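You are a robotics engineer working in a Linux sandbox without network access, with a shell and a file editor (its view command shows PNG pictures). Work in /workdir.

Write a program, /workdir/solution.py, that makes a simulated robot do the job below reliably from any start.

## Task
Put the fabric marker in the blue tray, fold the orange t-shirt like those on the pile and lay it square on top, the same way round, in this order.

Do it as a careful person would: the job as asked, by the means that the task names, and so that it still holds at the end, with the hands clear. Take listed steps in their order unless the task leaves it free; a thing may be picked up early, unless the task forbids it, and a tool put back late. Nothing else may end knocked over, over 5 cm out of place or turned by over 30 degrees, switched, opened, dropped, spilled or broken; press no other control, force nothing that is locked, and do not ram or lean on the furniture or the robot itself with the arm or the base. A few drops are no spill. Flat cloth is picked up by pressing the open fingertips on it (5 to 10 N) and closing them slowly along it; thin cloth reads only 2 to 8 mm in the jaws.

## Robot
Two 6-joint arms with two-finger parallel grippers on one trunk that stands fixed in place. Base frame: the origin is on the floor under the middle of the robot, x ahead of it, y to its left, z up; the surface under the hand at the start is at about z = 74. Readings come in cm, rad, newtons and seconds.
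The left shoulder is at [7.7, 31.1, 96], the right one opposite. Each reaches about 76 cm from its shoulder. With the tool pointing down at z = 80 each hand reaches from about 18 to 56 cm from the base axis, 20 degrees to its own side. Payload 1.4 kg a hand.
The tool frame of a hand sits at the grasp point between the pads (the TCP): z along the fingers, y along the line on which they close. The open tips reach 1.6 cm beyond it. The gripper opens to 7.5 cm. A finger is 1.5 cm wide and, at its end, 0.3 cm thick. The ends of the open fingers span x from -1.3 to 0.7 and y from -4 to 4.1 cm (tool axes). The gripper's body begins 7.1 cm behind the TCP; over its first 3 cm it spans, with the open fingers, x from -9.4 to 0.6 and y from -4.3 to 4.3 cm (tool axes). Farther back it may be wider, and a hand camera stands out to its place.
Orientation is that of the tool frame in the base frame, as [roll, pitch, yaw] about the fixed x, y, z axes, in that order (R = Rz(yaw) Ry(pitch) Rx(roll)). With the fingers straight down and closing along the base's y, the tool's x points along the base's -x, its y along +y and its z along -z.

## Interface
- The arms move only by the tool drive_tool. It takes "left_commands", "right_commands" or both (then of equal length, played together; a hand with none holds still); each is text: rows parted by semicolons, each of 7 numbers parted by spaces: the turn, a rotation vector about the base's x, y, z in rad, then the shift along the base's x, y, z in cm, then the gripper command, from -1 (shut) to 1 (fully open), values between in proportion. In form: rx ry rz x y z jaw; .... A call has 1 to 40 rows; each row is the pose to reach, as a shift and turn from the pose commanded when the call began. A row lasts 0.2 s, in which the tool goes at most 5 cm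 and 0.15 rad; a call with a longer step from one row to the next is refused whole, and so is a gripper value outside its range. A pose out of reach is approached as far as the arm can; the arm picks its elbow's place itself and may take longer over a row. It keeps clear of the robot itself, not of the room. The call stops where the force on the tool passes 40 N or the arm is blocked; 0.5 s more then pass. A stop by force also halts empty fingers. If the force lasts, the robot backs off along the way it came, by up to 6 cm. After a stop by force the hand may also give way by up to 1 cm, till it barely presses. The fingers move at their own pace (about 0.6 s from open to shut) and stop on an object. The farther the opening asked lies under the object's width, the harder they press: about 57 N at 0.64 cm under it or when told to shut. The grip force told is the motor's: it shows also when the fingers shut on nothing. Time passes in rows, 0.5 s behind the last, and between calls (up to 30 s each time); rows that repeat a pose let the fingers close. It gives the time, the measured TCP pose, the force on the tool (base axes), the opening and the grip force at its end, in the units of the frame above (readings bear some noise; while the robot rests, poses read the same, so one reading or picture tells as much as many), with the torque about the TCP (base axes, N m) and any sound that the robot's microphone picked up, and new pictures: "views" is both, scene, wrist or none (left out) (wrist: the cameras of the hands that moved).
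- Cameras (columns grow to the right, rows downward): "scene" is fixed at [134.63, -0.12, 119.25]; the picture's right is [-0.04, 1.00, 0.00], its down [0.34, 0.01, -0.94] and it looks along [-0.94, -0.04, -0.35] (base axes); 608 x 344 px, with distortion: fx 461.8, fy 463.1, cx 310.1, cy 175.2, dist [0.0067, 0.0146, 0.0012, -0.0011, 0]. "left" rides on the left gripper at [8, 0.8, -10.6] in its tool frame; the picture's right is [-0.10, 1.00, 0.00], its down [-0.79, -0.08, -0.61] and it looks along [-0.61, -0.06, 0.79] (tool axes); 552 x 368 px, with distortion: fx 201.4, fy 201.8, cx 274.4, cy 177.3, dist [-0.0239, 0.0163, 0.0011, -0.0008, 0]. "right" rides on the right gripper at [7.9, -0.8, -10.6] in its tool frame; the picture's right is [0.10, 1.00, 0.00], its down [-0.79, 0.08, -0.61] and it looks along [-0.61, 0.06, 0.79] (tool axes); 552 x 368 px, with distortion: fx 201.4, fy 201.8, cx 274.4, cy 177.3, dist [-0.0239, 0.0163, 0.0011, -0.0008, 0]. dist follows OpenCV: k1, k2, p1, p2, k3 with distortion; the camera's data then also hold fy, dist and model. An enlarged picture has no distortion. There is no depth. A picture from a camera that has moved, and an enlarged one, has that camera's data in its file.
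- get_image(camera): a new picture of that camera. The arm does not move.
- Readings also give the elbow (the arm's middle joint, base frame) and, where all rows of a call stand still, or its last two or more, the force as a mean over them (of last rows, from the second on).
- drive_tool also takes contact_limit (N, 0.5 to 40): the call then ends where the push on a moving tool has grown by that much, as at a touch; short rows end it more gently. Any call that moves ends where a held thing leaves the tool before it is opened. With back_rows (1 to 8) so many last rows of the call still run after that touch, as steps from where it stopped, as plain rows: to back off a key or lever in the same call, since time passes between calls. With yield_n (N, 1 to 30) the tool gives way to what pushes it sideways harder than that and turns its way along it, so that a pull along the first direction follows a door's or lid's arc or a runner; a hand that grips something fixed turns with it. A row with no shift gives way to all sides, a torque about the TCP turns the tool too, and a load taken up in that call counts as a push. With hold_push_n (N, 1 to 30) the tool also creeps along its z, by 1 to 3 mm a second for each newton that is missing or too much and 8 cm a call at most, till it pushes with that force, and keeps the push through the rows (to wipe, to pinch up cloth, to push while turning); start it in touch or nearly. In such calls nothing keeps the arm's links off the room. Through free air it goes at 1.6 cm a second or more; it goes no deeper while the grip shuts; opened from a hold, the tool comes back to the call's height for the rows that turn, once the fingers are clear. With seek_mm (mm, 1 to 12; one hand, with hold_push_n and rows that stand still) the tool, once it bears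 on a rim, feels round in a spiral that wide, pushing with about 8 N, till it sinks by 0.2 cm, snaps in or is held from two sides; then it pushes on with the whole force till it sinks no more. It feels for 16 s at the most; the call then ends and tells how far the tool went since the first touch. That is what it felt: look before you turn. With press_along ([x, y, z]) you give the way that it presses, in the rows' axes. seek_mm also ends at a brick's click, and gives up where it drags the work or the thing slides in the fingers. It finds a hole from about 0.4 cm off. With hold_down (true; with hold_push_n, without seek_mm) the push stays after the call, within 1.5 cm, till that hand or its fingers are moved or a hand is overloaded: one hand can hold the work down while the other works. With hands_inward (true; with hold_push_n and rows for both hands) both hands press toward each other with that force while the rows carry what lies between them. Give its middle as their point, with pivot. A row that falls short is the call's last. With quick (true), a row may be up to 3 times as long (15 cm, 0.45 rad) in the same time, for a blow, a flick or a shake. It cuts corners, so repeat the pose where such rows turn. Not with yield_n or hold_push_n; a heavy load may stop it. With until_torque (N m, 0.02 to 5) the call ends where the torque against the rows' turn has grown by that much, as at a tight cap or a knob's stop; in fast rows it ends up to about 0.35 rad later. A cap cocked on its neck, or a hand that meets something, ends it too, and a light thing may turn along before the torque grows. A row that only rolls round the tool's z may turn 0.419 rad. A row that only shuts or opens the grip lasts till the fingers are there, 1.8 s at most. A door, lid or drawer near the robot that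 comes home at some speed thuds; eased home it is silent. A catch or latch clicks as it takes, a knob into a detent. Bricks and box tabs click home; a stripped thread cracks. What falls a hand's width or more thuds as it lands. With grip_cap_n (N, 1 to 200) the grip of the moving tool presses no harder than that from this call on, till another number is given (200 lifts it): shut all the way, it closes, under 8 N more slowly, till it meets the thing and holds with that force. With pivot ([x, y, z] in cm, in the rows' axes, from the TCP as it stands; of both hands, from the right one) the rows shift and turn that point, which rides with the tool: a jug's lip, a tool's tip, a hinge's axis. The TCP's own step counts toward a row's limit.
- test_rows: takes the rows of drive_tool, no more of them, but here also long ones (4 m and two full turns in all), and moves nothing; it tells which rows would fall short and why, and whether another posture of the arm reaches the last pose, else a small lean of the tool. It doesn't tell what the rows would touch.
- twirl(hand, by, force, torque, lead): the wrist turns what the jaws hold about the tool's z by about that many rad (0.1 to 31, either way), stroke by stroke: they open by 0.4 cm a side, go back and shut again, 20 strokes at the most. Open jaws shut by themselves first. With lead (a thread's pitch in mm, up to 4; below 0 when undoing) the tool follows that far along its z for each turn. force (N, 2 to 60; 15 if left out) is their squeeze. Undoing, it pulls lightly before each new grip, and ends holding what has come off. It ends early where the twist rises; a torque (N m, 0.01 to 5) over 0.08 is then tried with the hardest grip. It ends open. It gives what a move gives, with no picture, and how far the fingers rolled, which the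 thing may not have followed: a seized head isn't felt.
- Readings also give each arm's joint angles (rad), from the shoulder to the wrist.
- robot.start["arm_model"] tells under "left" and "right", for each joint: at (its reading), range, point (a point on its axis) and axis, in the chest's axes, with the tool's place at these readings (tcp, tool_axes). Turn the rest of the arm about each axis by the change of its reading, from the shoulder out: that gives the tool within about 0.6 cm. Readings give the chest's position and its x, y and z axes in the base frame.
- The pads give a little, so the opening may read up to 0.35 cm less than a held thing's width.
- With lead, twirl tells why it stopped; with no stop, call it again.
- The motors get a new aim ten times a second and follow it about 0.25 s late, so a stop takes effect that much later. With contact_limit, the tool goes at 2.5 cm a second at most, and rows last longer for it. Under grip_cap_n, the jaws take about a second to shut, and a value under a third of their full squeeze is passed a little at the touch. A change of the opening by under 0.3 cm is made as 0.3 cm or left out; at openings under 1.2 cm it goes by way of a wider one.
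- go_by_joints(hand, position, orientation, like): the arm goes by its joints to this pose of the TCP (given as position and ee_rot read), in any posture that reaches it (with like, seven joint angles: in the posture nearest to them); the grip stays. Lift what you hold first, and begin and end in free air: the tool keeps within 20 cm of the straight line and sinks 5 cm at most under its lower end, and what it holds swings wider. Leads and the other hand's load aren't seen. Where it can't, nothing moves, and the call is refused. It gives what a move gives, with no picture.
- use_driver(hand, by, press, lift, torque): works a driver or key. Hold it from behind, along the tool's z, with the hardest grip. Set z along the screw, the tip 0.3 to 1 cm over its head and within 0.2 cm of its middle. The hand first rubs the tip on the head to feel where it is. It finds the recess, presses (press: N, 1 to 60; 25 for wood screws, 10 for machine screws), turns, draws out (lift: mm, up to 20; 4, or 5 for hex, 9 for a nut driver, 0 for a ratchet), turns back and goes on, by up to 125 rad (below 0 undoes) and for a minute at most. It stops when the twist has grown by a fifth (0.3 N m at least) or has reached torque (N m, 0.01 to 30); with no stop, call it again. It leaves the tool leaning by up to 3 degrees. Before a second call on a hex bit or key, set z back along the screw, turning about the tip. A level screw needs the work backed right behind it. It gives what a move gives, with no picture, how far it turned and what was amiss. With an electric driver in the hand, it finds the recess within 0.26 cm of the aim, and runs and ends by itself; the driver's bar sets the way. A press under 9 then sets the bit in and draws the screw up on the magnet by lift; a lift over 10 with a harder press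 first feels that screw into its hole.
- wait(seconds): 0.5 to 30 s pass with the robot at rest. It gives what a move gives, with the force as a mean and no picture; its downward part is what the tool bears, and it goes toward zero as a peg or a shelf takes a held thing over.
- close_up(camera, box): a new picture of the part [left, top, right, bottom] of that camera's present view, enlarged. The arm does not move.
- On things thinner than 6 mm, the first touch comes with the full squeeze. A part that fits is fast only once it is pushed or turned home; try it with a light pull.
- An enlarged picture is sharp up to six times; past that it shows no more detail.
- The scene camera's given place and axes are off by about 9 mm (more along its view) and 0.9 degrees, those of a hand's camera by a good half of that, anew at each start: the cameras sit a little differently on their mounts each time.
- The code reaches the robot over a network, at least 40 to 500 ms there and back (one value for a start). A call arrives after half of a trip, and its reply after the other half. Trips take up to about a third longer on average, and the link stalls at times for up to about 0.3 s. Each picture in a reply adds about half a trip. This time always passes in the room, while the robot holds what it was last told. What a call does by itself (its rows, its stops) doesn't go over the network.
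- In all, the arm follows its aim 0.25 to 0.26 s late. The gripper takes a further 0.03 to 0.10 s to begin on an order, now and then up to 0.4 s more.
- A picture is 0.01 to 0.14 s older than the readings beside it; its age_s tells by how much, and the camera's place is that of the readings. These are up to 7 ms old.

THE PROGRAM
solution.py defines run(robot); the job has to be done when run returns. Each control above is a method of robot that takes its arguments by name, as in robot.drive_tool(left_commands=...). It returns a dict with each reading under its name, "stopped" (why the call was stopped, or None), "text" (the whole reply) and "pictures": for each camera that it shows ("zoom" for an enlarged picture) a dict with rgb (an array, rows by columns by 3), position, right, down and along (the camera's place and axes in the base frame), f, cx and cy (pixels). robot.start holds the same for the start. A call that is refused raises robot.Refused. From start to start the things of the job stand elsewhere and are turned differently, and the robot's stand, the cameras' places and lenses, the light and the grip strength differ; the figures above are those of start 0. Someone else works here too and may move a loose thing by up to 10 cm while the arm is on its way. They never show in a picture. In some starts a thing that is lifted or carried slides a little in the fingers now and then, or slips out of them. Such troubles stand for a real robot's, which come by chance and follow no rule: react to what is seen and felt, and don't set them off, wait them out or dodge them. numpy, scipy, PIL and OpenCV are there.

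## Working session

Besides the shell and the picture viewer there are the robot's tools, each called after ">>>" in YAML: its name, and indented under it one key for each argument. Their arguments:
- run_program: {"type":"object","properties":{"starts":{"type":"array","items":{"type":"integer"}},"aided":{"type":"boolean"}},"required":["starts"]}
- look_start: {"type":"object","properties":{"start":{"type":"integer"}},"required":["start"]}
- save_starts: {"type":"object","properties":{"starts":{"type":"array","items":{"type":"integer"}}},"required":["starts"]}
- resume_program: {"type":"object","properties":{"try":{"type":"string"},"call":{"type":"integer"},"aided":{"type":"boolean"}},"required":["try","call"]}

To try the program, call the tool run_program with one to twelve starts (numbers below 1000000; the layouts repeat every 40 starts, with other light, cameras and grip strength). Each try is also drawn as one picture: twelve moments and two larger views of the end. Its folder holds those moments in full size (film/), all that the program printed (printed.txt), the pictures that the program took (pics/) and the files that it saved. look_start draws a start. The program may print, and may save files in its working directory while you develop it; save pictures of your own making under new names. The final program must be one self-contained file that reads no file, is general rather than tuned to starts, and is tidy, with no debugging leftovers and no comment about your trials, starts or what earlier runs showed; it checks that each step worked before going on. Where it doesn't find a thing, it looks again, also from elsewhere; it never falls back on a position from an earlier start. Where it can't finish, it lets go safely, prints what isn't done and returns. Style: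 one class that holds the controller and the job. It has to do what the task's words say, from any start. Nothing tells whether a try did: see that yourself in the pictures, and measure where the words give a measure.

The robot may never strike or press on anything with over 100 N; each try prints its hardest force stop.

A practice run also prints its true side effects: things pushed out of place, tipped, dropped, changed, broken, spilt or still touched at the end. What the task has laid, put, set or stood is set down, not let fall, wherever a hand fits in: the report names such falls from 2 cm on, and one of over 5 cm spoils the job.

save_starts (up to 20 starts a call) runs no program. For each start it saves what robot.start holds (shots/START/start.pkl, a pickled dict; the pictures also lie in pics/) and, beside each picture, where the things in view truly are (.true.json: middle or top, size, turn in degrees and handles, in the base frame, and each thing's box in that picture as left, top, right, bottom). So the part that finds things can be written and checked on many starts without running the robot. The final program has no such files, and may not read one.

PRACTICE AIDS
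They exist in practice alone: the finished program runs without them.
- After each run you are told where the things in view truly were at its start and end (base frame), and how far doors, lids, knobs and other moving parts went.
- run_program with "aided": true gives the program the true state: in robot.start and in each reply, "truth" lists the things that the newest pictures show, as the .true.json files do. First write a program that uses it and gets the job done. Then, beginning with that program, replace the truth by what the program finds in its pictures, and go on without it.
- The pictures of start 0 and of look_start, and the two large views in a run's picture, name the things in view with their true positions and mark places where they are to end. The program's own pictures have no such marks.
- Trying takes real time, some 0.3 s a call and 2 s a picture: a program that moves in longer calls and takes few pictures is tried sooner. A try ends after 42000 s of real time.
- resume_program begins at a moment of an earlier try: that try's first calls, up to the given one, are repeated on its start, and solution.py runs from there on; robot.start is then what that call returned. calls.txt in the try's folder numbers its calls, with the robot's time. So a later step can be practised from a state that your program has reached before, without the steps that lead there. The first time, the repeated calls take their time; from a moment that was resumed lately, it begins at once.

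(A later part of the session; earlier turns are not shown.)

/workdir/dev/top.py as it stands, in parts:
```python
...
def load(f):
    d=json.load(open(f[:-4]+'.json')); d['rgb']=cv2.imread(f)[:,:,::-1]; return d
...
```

```bash
cd /workdir; cat src/d*.py src/f*.py
```

```text
    # ---------------------------------------------------------------- the marker

    CARRY_HEIGHT = 4.2

    @staticmethod
    def marker_pose(middle, yaw, pitch, roll):
        """Where the hand is when it holds the marker lying on this point; roll turns it about its length."""
        axes = turn(unit(yaw) * roll) @ tool(yaw, pitch)
        return middle + UP * MARKER_RADIUS + axes[:, 2] * 0.5, axes

    def plan_hold(self, hand, middle, angle, pitches, most_roll):
        """The most upright (yaw, pitch, roll) with which a hand can be at a marker lying there."""
        heading = atan2(*(middle - SHOULDER[hand])[1::-1])
        holds = [(heading + wrap(angle + flip - heading), pitch, roll) for flip in (0, pi) for pitch in pitches
                 for roll in np.arange(-7, 8) * 0.1 if abs(roll) <= most_roll]
        for hold in sorted(holds, key=lambda h: h[1] + 2 * abs(h[2]) + 0.1 * abs(h[0] - heading)):
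            tip, axes = self.marker_pose(middle, *hold)
            if abs(hold[0] - heading) < 2 and self.reaches(hand, tip + UP * self.CARRY_HEIGHT, axes):
                return hold
        return None

    def plan_pick(self, hand, marker):
        most_roll = 0.25 if hand == "right" else 0.55
        return self.plan_hold(hand, marker["middle"], marker["angle"], np.arange(8) * 0.1, most_roll)

    @staticmethod
    def lies_on(point, thing):
        return np.linalg.norm(thing["points"][:, :2] - point[:2], axis=1).min() < 0.5

    def locate_marker(self, views, tray, box=BENCH):
        """The marker, with the height of what it lies on."""
        marker = self.find_marker(views, box)
        if marker and (self.lies_on(marker["middle"], tray) or self.lies_on(marker["middle"], self.shirt)):
            return self.find_marker(views, around(marker["middle"], 12), TABLE + TRAY_FLOOR)
        return marker

    @staticmethod
    def in_tray(marker, tray, margin=0.3):
        """Whether both ends of the marker lie inside the tray's walls by this margin."""
        ends = marker["middle"] + np.outer([-0.5, 0.5], unit(marker["angle"]) * MARKER_LENGTH) - tray["middle"]
        return (abs(ends @ turn(UP * tray["angle"]))[:, :2] < TRAY_INSIDE / 2 - margin).all()

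    @staticmethod
    def has_moved(tray, seen):
        """Whether a tray that may be partly hidden is seen somewhere else."""
        hidden = abs(seen["length"] - tray["length"]) + abs(seen["width"] - tray["width"])
        return (np.linalg.norm(seen["middle"] - tray["middle"]) > 1 + hidden
                or abs(wrap(seen["angle"] - tray["angle"], pi)) > 0.12 + 0.1 * hidden)

    def relay_spot(self):
        """A bare place where the left hand can lay the marker pointing at the right shoulder."""
        cloth = self.shirt["points"][::7]
        spots = self.grid((28, 46, 0, 45), TABLE, 1.0).reshape(-1, 3)
        for spot in spots[np.argsort(np.linalg.norm(spots - SHOULDER["right"], axis=1))]:
            angle = atan2(*(spot - SHOULDER["right"])[1::-1])
            if hypot(*(spot - SHOULDER["left"])[:2]) > 19 and all(
                    np.linalg.norm(cloth - spot - unit(angle) * along, axis=1).min() > 2 for along in (-7, 0, 7)):
                return {"middle": spot, "angle": angle}
        raise Failed("there is no room to pass the marker on")

    def pick_marker(self, hand, marker, tray):
        """Grip the marker where it is seen from just above. Gives the hold, or None."""
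        for _ in range(4):
            hold = marker and self.plan_pick(hand, marker)
            if hold is None:
                return None
            tip, axes = self.marker_pose(marker["middle"], *hold)
            above = tip - axes[:, 2] * 8
            over = [(np.r_[above[:2], 90], axes, OPEN)] if np.linalg.norm(above - self.goal[hand][0]) > 12 else []
            self.must_move(**{hand: over + [(above, axes, OPEN)]})
            self.settle(hand)
            before, box = marker, around(marker["middle"], 18)
            marker = (self.locate_marker([self.look(hand)], tray, box)
                      or self.locate_marker([self.scene_view(box)], tray, box))
            if marker and np.linalg.norm(marker["middle"] - before["middle"]) < 2.5:
                hold = (hold[0] + wrap(marker["angle"] - hold[0], pi), *hold[1:])
                if abs(wrap(marker["angle"] - before["angle"], pi)) < 0.25:
                    break
        else:
            return None
        tip, axes = self.marker_pose(marker["middle"], *hold)
        self.must_move(2.5, **{hand: [(tip - axes[:, 2] * 4, axes, 3.3 if marker["middle"][2] > TABLE + 0.1 else 4.4)]})
        self.settle(hand)
        self.lower(hand, tip, axes)
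        self.must_move(**{hand: [(None, None, 2.6), (None, None, 0.0)]})
        if not self.holds_marker(hand):
            return None
        self.must_move(1.5, **{hand: [(tip + UP * self.CARRY_HEIGHT, None, None)]})
        return (marker["middle"], *hold) if self.holds_marker(hand) else None

    def lower(self, hand, tip, axes):
        """Come down on a place ever more slowly; a touch may end it early."""
        heights = (1.7, 1.2, 0.85, 0.6, 0.38, 0.18, 0.0)
        self.move(1.0, 0.0, **{hand: [(tip + UP * height, axes, None) for height in heights]})

    def holds_marker(self, hand):
        return 0.9 < self.opening(hand) < 2.8

    def carry_marker(self, hand, held, place):
        """Carry the marker low, level and round the pile, till it is over the place. Gives the new hold."""
        hold = self.plan_hold(hand, place["middle"], place["angle"], [held[2]], 0.75)
        if hold is None:
            raise Failed(f"the {hand} hand cannot reach the place for the marker")
        begin, end, pile = held[0], place["middle"], np.r_[self.pile["middle"][:2], TABLE]
        way = end - begin
        nearest = begin + way * np.clip((pile - begin) @ way / max(way @ way, 1), 0.3, 0.7)
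        corner = pile + (nearest - pile) * max(1, 26 / np.linalg.norm(nearest - pile))
        legs = np.cumsum([0, np.linalg.norm(corner - begin), np.linalg.norm(end - corner)])
        path = []
        for t in eased(max(int(legs[2] / 3.2), int(abs(hold[0] - held[1]) / 0.08)) + 3):
            point = np.array([np.interp(t * legs[2], legs, column) for column in zip(begin, corner, end)])
            turned = np.add(held[1:], np.subtract(hold, held[1:]) * min(1, 1.25 * t))
            path.append((*self.marker_pose(point + UP * self.CARRY_HEIGHT, *turned), 0.0))
        if not self.move(4.0, 0.0, **{hand: path}) and self.holds_marker(hand):
            self.must_move(1.5, **self.not_reached)
        return (end, *hold)

    def set_marker_down(self, hand, held):
        self.settle(hand)
        tip, axes = self.marker_pose(*held)
        self.lower(hand, tip + UP * 0.15, axes)
        width = self.opening(hand) + 1.1
        self.must_move(1.2, **{hand: [(None, None, width), (None, None, None), (tip - axes[:, 2] * 4, None, None)]})

    def put_down(self, *hands):
        """Lower whatever the hands hold to what is below it and open them there."""
        paths = {}
        for hand in hands:
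            tip, _, width = self.goal[hand]
            if width == 0 and self.opening(hand) > 0.04:
                over_pile = self.pile and np.linalg.norm(self.pile["points"][:, :2] - tip[:2], axis=1).min() < 2
                paths[hand] = [(np.r_[tip[:2], self.pile["middle"][2] + 2.2 if over_pile else TABLE + 1.2], None, None)]
        if paths:
            self.move(1.5, 0.0, **paths)
            self.move(1.5, 0.0, **{hand: [(None, None, 3.0), (None, None, None)] for hand in paths})

    def rise(self, hand):
        """Draw a hand back and up from what it worked on, and look at that."""
        tip, axes, _ = self.goal[hand]
        clear = tip - axes[:, 2] * 4
        self.must_move(3.0, **{hand: [(clear, None, max(self.opening(hand), 2.5)),
                                      (clear - axes[:, 2] * 3 + UP * 3, None, OPEN)]})
        view = self.look(hand)
        self.must_move(**{hand: [(np.r_[self.goal[hand][0][:2], 92], None, None), self.rest_pose(hand)]})
        return view

    def bring_marker(self, hand, marker, tray):
        """Take the marker to the tray or, with the left hand, toward it. Gives where to look for it next."""
        held = self.pick_marker(hand, marker, tray)
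        if held is None:
            return marker["middle"]
        held = self.carry_marker(hand, held, tray if hand == "right" else self.relay_spot())
        for _ in range(2 if hand == "right" else 0):
            seen = self.find_tray([self.scene_view(around(tray["middle"], 24))])
            if not (seen and self.has_moved(tray, seen) and self.holds_marker(hand)):
                break
            tray, held = seen, self.carry_marker(hand, held, seen)
        if self.holds_marker(hand):
            self.set_marker_down(hand, held)
        return held[0]

    def stow_marker(self, views):
        """Bring the marker into the tray; where the right hand cannot reach it, the left passes it on."""
        tray = self.search("tray", self.find_tray, views[-2:])
        marker = self.search("marker", lambda seen: self.locate_marker(seen, tray), views)
        for _ in range(8):
            if self.in_tray(marker, tray):
                return tray
            hand = next((hand for hand in HANDS[::-1] if self.plan_pick(hand, marker)), None)
            if hand is None:
                raise Failed("the marker lies out of reach")
            try:
                near = self.bring_marker(hand, marker, tray)
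            except Failed:
                self.put_down(hand)
                near = None
            views = [self.rise(hand)] + self.scene_views()
            tray = self.search("tray", self.find_tray, views[-2:])
            marker = (near is not None and self.locate_marker(views, tray, around(near, 17))
                      or self.search("marker", lambda seen: self.locate_marker(seen, tray)))
        raise Failed("the marker did not get into the tray")

    # ---------------------------------------------------------------- the job

    def withdraw(self):
        """Set down whatever is held and take both hands away."""
        self.put_down(*HANDS)
        for hand in HANDS:
            if np.linalg.norm(self.goal[hand][0] - self.rest_pose(hand)[0]) > 1:
                self.rise(hand)

    def work(self, undone):
        """Do the steps in their order, striking each from the list once it is seen to be done."""
        views = self.survey()
        self.pile = self.search("pile", self.find_pile, views)
        tray = self.stow_marker(views)
        marker_step = undone.pop(0)
        self.fold_shirt()
        views = self.look_at_pile()
        fault = self.pile_fault(views)
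        if not fault:
            undone.pop()
        undone.insert(0, marker_step)
        marker = (self.locate_marker(views, tray, around(tray["middle"], 14))
                  or self.search("marker", lambda seen: self.locate_marker(seen, tray)))
        if not self.in_tray(marker, tray, -1.2):
            self.stow_marker(self.tour(self.look) + self.scene_views())
        undone.pop(0)
        if fault:
            raise Failed(fault)

    def run(self):
        undone = ["putting the marker in the tray", "folding the t-shirt neatly onto the pile"]
        try:
            self.work(undone)
            print("Done: the marker is in the tray and the t-shirt lies folded on the pile.")
        except Exception as trouble:    # whatever ends the job, the hands have to let go
            print(f"Not done: {' and '.join(undone)}, since {trouble}.")
            try:
                self.withdraw()
            except (Failed, self.robot.Refused) as trouble:
                print(f"The hands could not be taken back, since {trouble}.")


def run(robot):
    ShirtFolder(robot).run()
```

```bash
cd /workdir; cat src/e*.py
```

```text
    # ---------------------------------------------------------------- the shirt

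    FOLD_PLACE, FOLD_ANGLE = np.array([42.8, 4.0, TABLE]), 0.7      # where both hands can fold the sides
    PRESS = 8.5                         # N on the cloth while the fingers close
    BEND = 1.45                         # what a fold adds to the width beyond its line
    SIDE_STRETCH, STRIP_STRETCH, LAID_STRETCH = 1.7, 0.5, 1.2       # the hands part to keep the cloth taut
    HEM_DROP, HEM_SHORT = 1.6, 2.0      # the hem is held lower and laid shorter, for the cloth gathered in its grip
    SKEW = 0.025                        # turn of the cross fold, which keeps the hem's flared corner under the top
    STRIP_SPACING = 10.3                # between the hands on the strip, so that their bodies stay apart
    TOE_IN = 0.3                        # the fingers point inward by this much while the strip hangs
    SMOOTHING = 4.6                     # the last of the way onto the pile, which draws the shirt flat

    def pinch(self, grips, widths, thickness):
        """Press the open fingertips on the cloth at each hand's (point, axes) and close them along it.
        A hand that gets less than its thickness has missed a layer and tries again."""
        def press(rows):
            return self.move(1.2, [row[2] for row in rows], **{
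                hand: [(grips[hand][0] + UP * height, None, widths[hand] * part) for height, part, _ in rows]
                for hand in todo})

        todo, push = list(grips), self.PRESS
        for attempt in range(3):
            self.must_move(2.5, **{hand: [(grips[hand][0] + UP * 2.0, grips[hand][1], widths[hand])] for hand in todo})
            self.settle(*todo)
            shut = [(-0.3, 0.0, push), (-0.36, 0.0, push)]
            if not press([(height, 1.0, 0.0) for height in (1.4, 1.0, 0.65, 0.3, 0.0)]
                         + [(0.0, 1.0, push * part) for part in (0.15, 0.35, 0.65, 1.0, 1.0)]
                         + [(-0.06 * k, 1 - 0.16 * k, push) for k in range(1, 5)] + shut):
                press(shut)
            self.must_move(1.2, **{hand: [(grips[hand][0] + UP * 0.6, None, None)] for hand in grips})
            todo = [hand for hand in todo if not (thickness[hand] if attempt < 2 else 0.08) < self.opening(hand) < 1.5]
            if not todo:
                return
            self.must_move(2.0, **{
                hand: [(None, None, widths[hand]), (None, None, None), (grips[hand][0] + UP * 2.5, None, None)]
                for hand in todo})
            push = min(push + 1.5, 10.0)
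        raise Failed("the cloth could not be pinched")

    def carry(self, poses):
        """Take both hands through these pairs of poses and make sure that they still hold the cloth."""
        self.must_move(4.4, slack=3.0, **{hand: [(*pair[hand], 0.0) for pair in poses] for hand in HANDS})
        if min(self.opening(hand) for hand in HANDS) < 0.04:
            raise Failed("the shirt slipped out of a hand")

    def let_go(self, width, aside):
        """Open the hands a little and draw them out of the cloth, up and to one side."""
        offsets = (UP * 0.2 + aside * 0.5, UP * 0.5 + aside * 0.7, UP * 3 + aside, UP * 9 + aside * 1.5)
        self.must_move(3.0, **{hand: [(self.goal[hand][0] + offset, None, width) for offset in offsets]
                               for hand in HANDS})

    def grip_fold_line(self, half, yaws, pitches):
        """Pinch the flat shirt at its shoulder and its hem, this far left of its middle, and lift it a little.
        Gives the distance between the grips, and the hands' poses."""
        widths, found_again = {"left": 3.2, "right": 3.8}, False
        for _ in range(4):
            shirt = self.shirt
            along, across = unit(shirt["angle"]), unit(shirt["angle"] + pi / 2)
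            axes = {hand: tool(shirt["angle"] + yaws[hand], pitches[hand]) for hand in HANDS}
            line = shirt["hem"] + across * half
            shoulder = line + along * (shirt["u"][abs(shirt["v"] - half) < 0.4].max() - 2.0) + UP * 0.2
            hem = line + along * 2.4 + UP * 0.8
            self.must_move(left=[(shoulder + UP * 14, axes["left"], widths["left"]), (shoulder + UP * 9, None, None)],
                           right=[(hem + UP * 17 + along * 6 - across * 18, axes["right"], widths["right"]),
                                  (hem + UP * 8 + along * 3 - across * 11, None, None)])
            if self.still_there(shirt, [self.look(hand) for hand in HANDS]) or found_again:
                break
            self.shirt = self.search("flat shirt", self.find_shirt)
            found_again = (np.linalg.norm(self.shirt["hem"] - shirt["hem"]) < 1
                           and abs(wrap(self.shirt["angle"] - shirt["angle"])) < 0.03)
        else:
            raise Failed("the shirt does not stay in one place")
        for _ in range(3):
            if not self.is_clear("right", hem - along * 0.8, axes["right"], self.PRESS + 3):
                hem = hem + along * 0.7
        self.must_move(2.5, left=[(shoulder + UP * 5, None, None), (shoulder + UP * 2, None, None)],
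                       right=[(hem + UP * 2.5 + along - across * 4, None, None), (hem + UP * 2, None, None)])
        points = {"left": shoulder, "right": hem}
        self.pinch({hand: (points[hand], axes[hand]) for hand in HANDS}, widths, {"left": 0.08, "right": 0.27})
        lift = {"left": UP * 4.6, "right": UP * 4.2 - across * 2.5}
        poses = [{hand: (points[hand] + lift[hand] * part, axes[hand]) for hand in HANDS} for part in (0.5, 1.0)]
        self.carry(poses)
        return np.linalg.norm(shoulder - hem), poses[-1]

    def fold_sides(self):
        """Lift the shirt by its left fold line and lay it to and fro, so that both sides end under its front."""
        yaws, pitches = {"left": 0.0, "right": -0.45}, {"left": 0.47, "right": -0.5}
        half = self.pile["width"] / 2 - self.BEND
        spacing, lifted = self.grip_fold_line(half, yaws, pitches)

        def pair(middle, angle, raised=1.0, laid=0.0):
            """Both hands' poses, with the shirt that far raised and that far laid down again."""
            along, across = unit(angle), unit(angle + pi / 2)
            drop = {"left": 0.0, "right": raised * (UP * self.HEM_DROP * (1 - laid) + across * self.HEM_SHORT * laid)}
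            pitch = {hand: pitches[hand] * (1 - raised) + (0.03 + 0.31 * SIDE[hand]) * raised for hand in HANDS}
            return {hand: (middle + along * SIDE[hand] * (spacing + self.SIDE_STRETCH * raised) / 2 - drop[hand],
                           turn(-along * 0.3 * laid) @ tool(angle + yaws[hand], pitch[hand])) for hand in HANDS}

        def over_place(sideways, height):
            return self.FOLD_PLACE + unit(self.FOLD_ANGLE + pi / 2) * sideways + UP * height

        # From the top to the knee the hanging side is laid out; from there the front is drawn back over it.
        hang = self.shirt["half_span"] + half + 1.1
        knee = np.array([-12.0, 2 * half + 0.6])
        top = np.array([knee[0] + 1.15 * (hang - knee[1]), hang])
        end = np.array([half - 0.7, 1.3])
        begin = (lifted["left"][0] + lifted["right"][0]) / 2
        turned = atan2(*(lifted["left"][0] - lifted["right"][0])[1::-1]) - self.FOLD_ANGLE
        self.carry([pair(begin + (over_place(*top) - begin) * t, self.FOLD_ANGLE + turned * max(0, 1 - t) ** 1.6, t)
                    for t in eased(22)])
        stretches = 0.83 * eased(19), 0.83 + 0.17 * eased(6)      # a halt keeps the arms from overshooting
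        for stretch in stretches:
            self.carry([pair(over_place(*(top + (knee - top) * t)), self.FOLD_ANGLE) for t in stretch])
        for stretch in stretches:
            self.carry([pair(over_place(*(knee + (end - knee) * t + 4.25 * t * (1 - t))), self.FOLD_ANGLE, 1.0, t)
                        for t in stretch])
        self.let_go(2.5, unit(self.FOLD_ANGLE + pi / 2))

    def find_strip(self, views):
        """The shirt with its sides folded under: its hem's middle, its angle and its measures."""
        found = self.patches(views, around(self.FOLD_PLACE, 30), [TABLE + CLOTH], is_orange)
        if not found or len(found[0]) < 500 * CELLS ** 2:
            return None
        points = found[0]
        angle = self.mirror_axis(points, self.FOLD_ANGLE + np.arange(-0.3, 0.3, 0.005))[0]
        middle, length, width = self.rectangle(points, angle)
        hem = middle - unit(angle) * length / 2
        u, v = (points - hem) @ unit(angle), (points - hem) @ unit(angle + pi / 2)
        collar = np.percentile(u, 99.8)
        likeness = self.find_chest(views, hem + unit(angle) * (collar - 11) + UP * CLOTH, angle)[0]
        if abs(width - self.pile["width"]) > 5 or abs(collar - self.shirt["length"]) > 5 or likeness < 0.25:
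            return None
        return {"points": points, "hem": hem, "angle": angle, "u": u, "v": v, "length": collar, "width": width}

    def look_at_strip(self):
        """See that the pile is where it was, and how the strip lies."""
        along, across = unit(self.FOLD_ANGLE), unit(self.FOLD_ANGLE + pi / 2)
        poses = {hand: [(self.FOLD_PLACE + across * 17 * SIDE[hand] - along * 2 + UP * 22,
                         tool(self.FOLD_ANGLE - SIDE[hand] * 1.4, 0.15), OPEN)] for hand in HANDS}
        self.must_move(left=poses["left"], right=[(self.pile["middle"] + [1, 9, 18], tool(-0.9, -0.25), OPEN)])
        if not self.still_there(self.pile, [self.look("right")]):
            self.pile = self.search("pile", lambda seen: self.find_pile(seen, around(self.pile["middle"], 24)))
        self.must_move(**poses)
        views = [self.look(hand) for hand in HANDS] + [self.scene_view(around(self.FOLD_PLACE, 25), (TABLE, TABLE + 2))]
        return self.search("evenly folded strip", self.find_strip, views)

    def fold_onto_pile(self, strip):
        """Lift the strip by its middle, so that it hangs doubled, and lay it on the pile from the far edge."""
        pile = self.pile
        yaws, pitches = {"left": -pi / 2, "right": pi / 2 - 0.2}, {"left": 0.7, "right": 0.42}
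        along, across = unit(strip["angle"]), unit(strip["angle"] + pi / 2)
        crease = strip["length"] / 2 - 0.5
        edges = strip["v"][abs(strip["u"] - crease) < 0.5]
        begin = strip["hem"] + along * crease + across * (edges.min() + edges.max()) / 2 + UP * CLOTH
        facing = strip["angle"] - self.SKEW

        def pair(middle, angle, hanging=0.0, laid=0.0):
            """Both hands' poses, with the strip that far hanging and that far laid down again."""
            line = unit(angle + pi / 2)
            spacing = self.STRIP_SPACING + self.STRIP_STRETCH * hanging + self.LAID_STRETCH * laid ** 2
            return {hand: (middle + line * SIDE[hand] * spacing / 2,
                           turn(line * 0.12 * laid) @ tool(angle + yaws[hand], pitches[hand] + self.TOE_IN * hanging))
                    for hand in HANDS}

        grips, width = pair(begin, facing), 5.0
        self.must_move(**{hand: [(point + UP * 8 + across * SIDE[hand] * 2, axes, width)]
                          for hand, (point, axes) in grips.items()})
        self.pinch(grips, dict.fromkeys(HANDS, width), dict.fromkeys(HANDS, 0.42))
        hang = strip["length"] - crease + 0.3
        lifted = begin + UP * (hang + 1.5)
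        self.carry([pair(begin + (lifted - begin) * t, facing, t) for t in eased(8)])

        # The hanging ends touch down beyond the pile's collar edge and are drawn onto it at the last.
        toward, leftward = unit(pile["angle"]), unit(pile["angle"] + pi / 2)
        top = pile["middle"] + toward * (pile["length"] / 2 + 3.1) + leftward * 0.6 + UP * (hang + 0.6)
        end = pile["middle"] - toward * (pile["length"] / 2 - 1.9) + UP * 2.2
        low, short = top - UP * self.SMOOTHING, end + toward * self.SMOOTHING + UP * 0.4
        turned = wrap(pile["angle"] - facing)
        self.carry([pair(lifted + (top - lifted) * [t, t, min(1, 2 * t)], facing + turned * min(1, 1.3 * t), 1)
                    for t in eased(17)])

        def arc(t):
            return pair(low + (short - low) * t + (UP - toward) * 2.83 * t * (1 - t), pile["angle"],
                        np.clip((0.8 - t) / 0.35, 0, 1), t)

        self.carry([pair(top + (low - top) * t, pile["angle"], 1) for t in eased(3)]
                   + [arc(0.9 * t) for t in eased(8)])
        self.settle(*HANDS)
        self.carry([arc(t) for t in (0.92, 0.96, 1.0)]
                   + [pair(short + (end - short) * t, pile["angle"], 0, 1) for t in eased(6)])
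        self.let_go(2.2, toward * 0.9)

    def look_at_pile(self):
        """Take the left hand away and look at the pile from above and from both sides."""
        middle, angle = self.pile["middle"], self.pile["angle"]
        self.must_move(left=[((30, 0, 100), tool(-1.0, 0.3), OPEN), self.rest_pose("left")],
                       right=[(np.r_[middle[:2] + [-3, -6], 99], tool(1.2, 0.1), OPEN)])
        views = []
        for ahead, aside, height, yaw, pitch in ((0, 3, 103, 1.45, -0.22), (-1, 2, 101, -1.3, -0.3)):
            tip = np.r_[middle[:2], height] + unit(angle) * ahead + unit(angle + pi / 2) * aside
            self.must_move(right=[(tip, tool(angle + yaw, pitch), OPEN)])
            views.append(self.look("right"))
        self.must_move(right=[((27, -45, 103), tool(-0.3), OPEN)])
        return views + [self.scene_view(around(middle, 16), (TABLE, middle[2] + 5))]

    def pile_fault(self, views):
        """What is wrong with the way the shirt lies on the pile, if anything."""
        pile = self.pile
        middle, angle = pile["middle"], pile["angle"]
        top = self.height_of(views, middle, angle, (8, 7), middle[2] + np.arange(-1, 6, 0.25))[0]
        likeness, offset = self.find_chest(views, np.r_[middle[:2], top], angle)
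        found = self.patches(views[:-1], around(middle, 20), [middle[2] + 1.2], is_orange, 0.85)
        if top < middle[2] + 1 or not found:
            return "the shirt is not seen on the pile"
        if likeness < 0.45 or abs(offset[1]) > 2.5:
            return "the collar is not in the middle on top"
        reach = abs((found[0] - middle) @ turn(UP * angle))[:, :2].max(axis=0)
        overhang = (reach - np.array([pile["length"], pile["width"]]) / 2 - PILE_FRINGE).max()
        return f"the shirt overhangs the pile by {overhang:.1f} cm" if overhang > 2.5 else None

    def fold_shirt(self):
        """Fold the shirt onto the pile. After a mishap, go on if it still lies flat or as a strip."""
        strip = None
        for _ in range(3):
            try:
                if strip is None:
                    self.fold_sides()
                    strip = self.look_at_strip()
                return self.fold_onto_pile(strip)
            except Failed as trouble:
                self.withdraw()
                views = self.tour(self.look) + self.scene_views()
                strip, flat = self.find_strip(views), self.find_shirt(views)
                if not (strip or flat):
                    raise Failed(f"{trouble}, and the shirt no longer lies smooth")
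                self.shirt = flat or self.shirt
        raise Failed("three attempts at folding failed")
```

```bash
cd /workdir/dev; cat judge.py; echo ------; cat p163.py; echo -----; cat strips.py; ls /tmp/j_*.pkl | wc -l; df -h /workdir /tmp
```

```text
"""judge.py run-prefix: rebuilds the map from a try's saved pictures and measures the laid shirt against the pile"""
import sys,glob,json,types,os,pickle,cv2,numpy as np; sys.path.insert(0,'/workdir/dev')
from off import S,show,truth
from hang import plane
from scipy.spatial.transform import Rotation as Rot
def replay(d):
    k=int(d.split('start')[1]); st=pickle.load(open(f'/workdir/shots/{k}/start.pkl','rb')); j=S.ShirtFolder(types.SimpleNamespace(start=st)); mount={}
    for h in S.HANDS:
        v=j.new_view(st['pictures'][h],h); p,R=j.reading(h); mount[h]=(R.T@(v['place']-p),R.T@v['axes'])
    sc=j.new_view(st['pictures']['scene'],'scene'); V=[]
    for f in sorted(glob.glob(d+'/pics/*.png'))[3:]:
        c=f.split('_')[-1][:-4]; pic=json.load(open(f[:-3]+'json')); pic['rgb']=cv2.imread(f)[...,::-1]; v=j.new_view(pic,'scene' if c=='zoom' else c); v['file']=f
        if c=='zoom': v['place'],v['axes']=sc['place'],sc['axes']
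        else:
            R=v['axes']@mount[c][1].T; p=v['place']-R@mount[c][0]; v.update(tcp=p,tool=R,mount=mount[c],terms=j.error_terms(c,j.inverse(c,p,R)))
        V.append(v)
    j.tour=lambda *a:V[:10]; j.scene_views=lambda:V[10:12]; j.survey(); j.pile=j.find_pile(V[:12])
    for v in V[12:]:
        if v['camera']=='scene':
            if j.scene_pose: v['place'],v['axes']=j.scene_pose
        else:
            s=j.sight(v)
            if s and v['surprise']<2: j.note_sighting(v,*s)
    del j.tour,j.scene_views
    return j,V
def one(d):
    c='/tmp/j_'+os.path.basename(d)+'.pkl'
    if os.path.exists(c): return pickle.load(open(c,'rb'))
    j,V=replay(d); p=j.pile; t=S.unit(p['angle']); n=S.unit(p['angle']+np.pi/2); sc=9
    last=max(i for i in range(2,len(V)) if [v['camera'] for v in V[i-2:i+1]]==['right','right','scene']); F=V[last-2:last+1]
    def ext(views,z):
        pts=j.patches(views,S.around(p['middle'],20),[z],S.is_orange,0.85)[0]; u=(pts-p['middle'])@t; v=(pts-p['middle'])@n; return u.min(),u.max(),v.min(),v.max()
    a=ext(F[:2],p['middle'][2]+1.2); b=ext(V[:12],p['middle'][2]-1.5)
    top=j.height_of(F,p['middle'],p['angle'],(8,7),p['middle'][2]+np.arange(-1,6,.25))[0]
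    lk=j.find_chest(F,np.r_[p['middle'][:2],top],p['angle'])
    o='%s pile u %.1f %.1f v %.1f %.1f | with shirt u %.1f %.1f v %.1f %.1f | top +%.1f like %.2f off %+.1f %+.1f'%(os.path.basename(d),*b,*a,top-p['middle'][2],lk[0],*lk[1])
    im=plane(j,F[0],p['middle']+S.UP*1.6+t*.5,t,n,(-16,16),(-14,14),sc); cv2.rectangle(im,(int((14-9.45)*sc),int((16-11.45)*sc)),(int((14+9.45)*sc),int((16+11.45)*sc)),(0,255,0),1)
    z=F[2]['rgb']; z=cv2.resize(z,(int(z.shape[1]*288/z.shape[0]),288),interpolation=cv2.INTER_AREA); m=z.shape[1]//2; z=np.pad(z,((0,0),(170,170),(0,0)))[:,m:m+340]
    im=np.ascontiguousarray(np.hstack([im,z])); cv2.putText(im,os.path.basename(d),(4,16),0,.5,(255,255,0),1)
    pickle.dump((o,im),open(c,'wb')); return o,im
if __name__=='__main__':
    from multiprocessing import Pool
    cv2.setNumThreads(1)
    R=Pool(2).map(one,sorted(sum([glob.glob('/workdir/runs/'+a+'*') for a in sys.argv[1:]],[]),key=lambda s:int(s.split('start')[1])),1)
    print('\n'.join(r[0] for r in R)); show([r[1] for r in R],3)
------
from judge import *
j,V=replay('/workdir/runs/053_start163'); p=j.pile; print({k:v for k,v in p.items() if k!='points'})
pickle.dump(({a:b for a,b in j.__dict__.items() if a not in('robot','sift')},V),open('/tmp/r163.pkl','wb'))
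ims=[]
for v in V[:12]:
    pts=j.grid(S.around(p['middle'],18),p['middle'][2]-.8,6); t,sh=j.tints(v,pts)
    if sh.mean()<.05: continue
    im=np.clip(t*170,0,255)*sh[...,None]; o=S.is_orange(t)&sh; cnt=sh&(o|(t.max(2)>.35))
    m=np.zeros_like(im); m[o]=(0,160,0); m[cnt&~o]=(200,0,0); im=np.ascontiguousarray(np.hstack([im,m])).astype(np.uint8); cv2.putText(im,os.path.basename(v['file']),(4,16),0,.5,(255,255,0),1); ims.append(im)
show(ims,3)
-----
from judge import *
def one(d):
    j,V=replay(d); i=max(i for i in range(3,len(V)-1) if [v['camera'] for v in V[i-3:i+2]]==['right','left','right','scene','right']); F=V[i-2:i+1]
    s=j.find_strip(F); t=S.unit(s['angle']); n=S.unit(s['angle']+np.pi/2); sc=8
    A,B=np.meshgrid(np.arange(-3,47,1/sc),np.arange(-13,13,1/sc),indexing='ij'); tint=j.blend(F[:2],s['hem']+A[...,None]*t+B[...,None]*n+S.UP*.4)[0]
    im=np.ascontiguousarray(np.clip(tint*170,0,255).astype(np.uint8))
    for y in(-8.7,8.7): cv2.line(im,(int((13+y)*sc),0),(int((13+y)*sc),400),(0,255,0),1)
    cv2.putText(im,os.path.basename(d)[9:],(4,16),0,.5,(255,0,255),1)
    z=F[2]['rgb']; z=cv2.resize(z,(int(z.shape[1]*200/z.shape[0]),200),interpolation=cv2.INTER_AREA)
    e=np.array([[s['v'][abs(s['u']-u)<.5].min(),s['v'][abs(s['u']-u)<.5].max()] for u in (1.5,5,10,15,21,28,35,40)])
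    return os.path.basename(d)+' w%.1f R'%s['width']+str(e[:,0].round(1))+' L'+str(e[:,1].round(1)),im
if __name__=='__main__':
    from multiprocessing import Pool
    cv2.setNumThreads(1)
    R=Pool(2).map(one,sorted(sum([glob.glob('/workdir/runs/'+a+'*') for a in sys.argv[1:]],[]),key=lambda s:int(s.split('start')[1])),1)
    print('\n'.join(r[0] for r in R)); show([r[1] for r in R],6)
48
Filesystem      Size  Used Avail Use% Mounted on
/dev/vda        252G  8.5G   73G  11% /
/dev/vda        252G  8.5G   73G  11% /
```

View /workdir/shots/163/pics/000_scene.png

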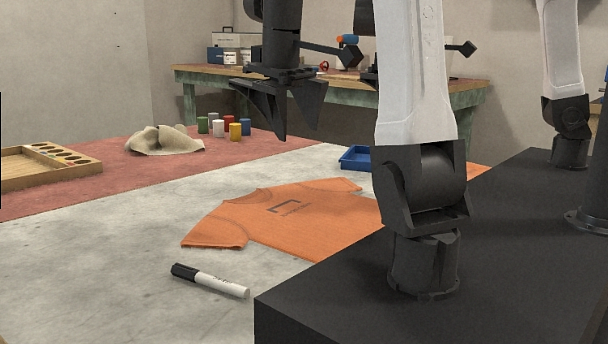

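```bash
cd /workdir; ls shots/163 shots/163/pics; ls runs/053_start163 runs/053_start163/pics | head -60; cat dev/off.py; python3 - <<'E'
import pickle,glob,numpy as np
for f in sorted(glob.glob('/workdir/shots/*/start.pkl'),key=lambda s:int(s.split('/')[-2])):
    st=pickle.load(open(f,'rb')); p=st['pictures']['scene']['position']
    if p[0]<90: print(f.split('/')[-2],np.round(p),end=' | ')
print(len(glob.glob('/workdir/shots/*/start.pkl')))
E
```

```text
shots/163:
pics
start.pkl

shots/163/pics:
000_left.json
000_left.png
000_left.true.json
000_right.json
000_right.png
000_right.true.json
000_scene.json
000_scene.png
000_scene.true.json
runs/053_start163:
calls.txt
film
film.png
pics
printed.txt
solution.py

runs/053_start163/pics:
000_left.json
000_left.png
000_right.json
000_right.png
000_scene.json
000_scene.png
002_left.json
002_left.png
003_right.json
003_right.png
006_left.json
006_left.png
008_right.json
008_right.png
011_left.json
011_left.png
012_right.json
012_right.png
015_left.json
015_left.png
016_right.json
016_right.png
019_left.json
019_left.png
020_right.json
020_right.png
021_zoom.json
021_zoom.png
022_zoom.json
022_zoom.png
025_left.json
025_left.png
037_left.json
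037_left.png
040_zoom.json
040_zoom.png
041_zoom.json
041_zoom.png
044_right.json
044_right.png
052_zoom.json
052_zoom.png
057_right.json
057_right.png
060_zoom.json
060_zoom.png
061_zoom.json
061_zoom.png
064_left.json
064_left.png
065_right.json
"""offline helpers: rebuild a survey from a run's raw.pkl"""
import sys,pickle,cv2,numpy as np,json,glob,types,os
np.set_printoptions(precision=2,suppress=True,linewidth=200)
def module():
    m=types.ModuleType('S'); src=''.join(open(f).read() for f in sorted(glob.glob('/workdir/src/*.py'))); exec(compile(src,'S','exec'),m.__dict__); return m
S=module()
class R: pass
def truth(k):
    o={}
    for f in glob.glob(f'/workdir/shots/{k%40}/pics/*.true.json'):
        d=json.load(open(f)); d=d if isinstance(d,list) else d.get('things',d)
        for t in d: o.setdefault(t['name'],[]).append(t)
    return o
def survey(k,run='014',fresh=False):
    r=R(); r.start=pickle.load(open(f'/workdir/shots/{k%40}/start.pkl','rb')); j=S.ShirtFolder(r)
    c=f'/tmp/sv_{run}_{k}.pkl'
    if os.path.exists(c) and not fresh:
        d,v=pickle.load(open(c,'rb')); j.__dict__.update(d); return j,v
    v,_,_=pickle.load(open(f'/workdir/runs/{run}_start{k}/raw.pkl','rb'))
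    for h in S.HANDS: j.find_fingers(h,[x for x in v if x['camera']==h])
    j.make_map(v); pickle.dump(({a:b for a,b in j.__dict__.items() if a not in('robot','sift')},v),open(c,'wb')); return j,v
KS=[40,43,46,49,52,55,58,61,64,67,70,73]
def show(ims,cols,out='/workdir/pics/a.png'):
    ims=[np.clip(i,0,255).astype(np.uint8) for i in ims]; ims=[np.dstack([i]*3) if i.ndim==2 else i for i in ims]
    h=max(i.shape[0] for i in ims); w=max(i.shape[1] for i in ims)
    ims=[np.pad(i,((0,h-i.shape[0]+2),(0,w-i.shape[1]+2),(0,0))) for i in ims]
    while len(ims)%cols: ims.append(ims[0]*0)
    cv2.imwrite(out,np.vstack([np.hstack(ims[i:i+cols]) for i in range(0,len(ims),cols)])[:,:,::-1])
11 [ 14. -88. 108.] | 15 [ 70.  70. 126.] | 35 [ 17. -85. 126.] | 109 [ 45. -92. 115.] | 110 [ 87.  67. 125.] | 112 [ 64. -92. 107.] | 163 [-12.  68. 110.] | 212 [ 56. -91. 106.] | 220 [-10. -74. 124.] | 1003 [ 89. -86. 110.] | 1004 [ 40. -98. 113.] | 1011 [ 88.  60. 126.] | 1029 [ 25. -91. 108.] | 1043 [ 57. -94. 123.] | 1054 [ 36. -91. 115.] | 1055 [ 53. -95. 122.] | 1059 [  9. -88. 106.] | 176
```

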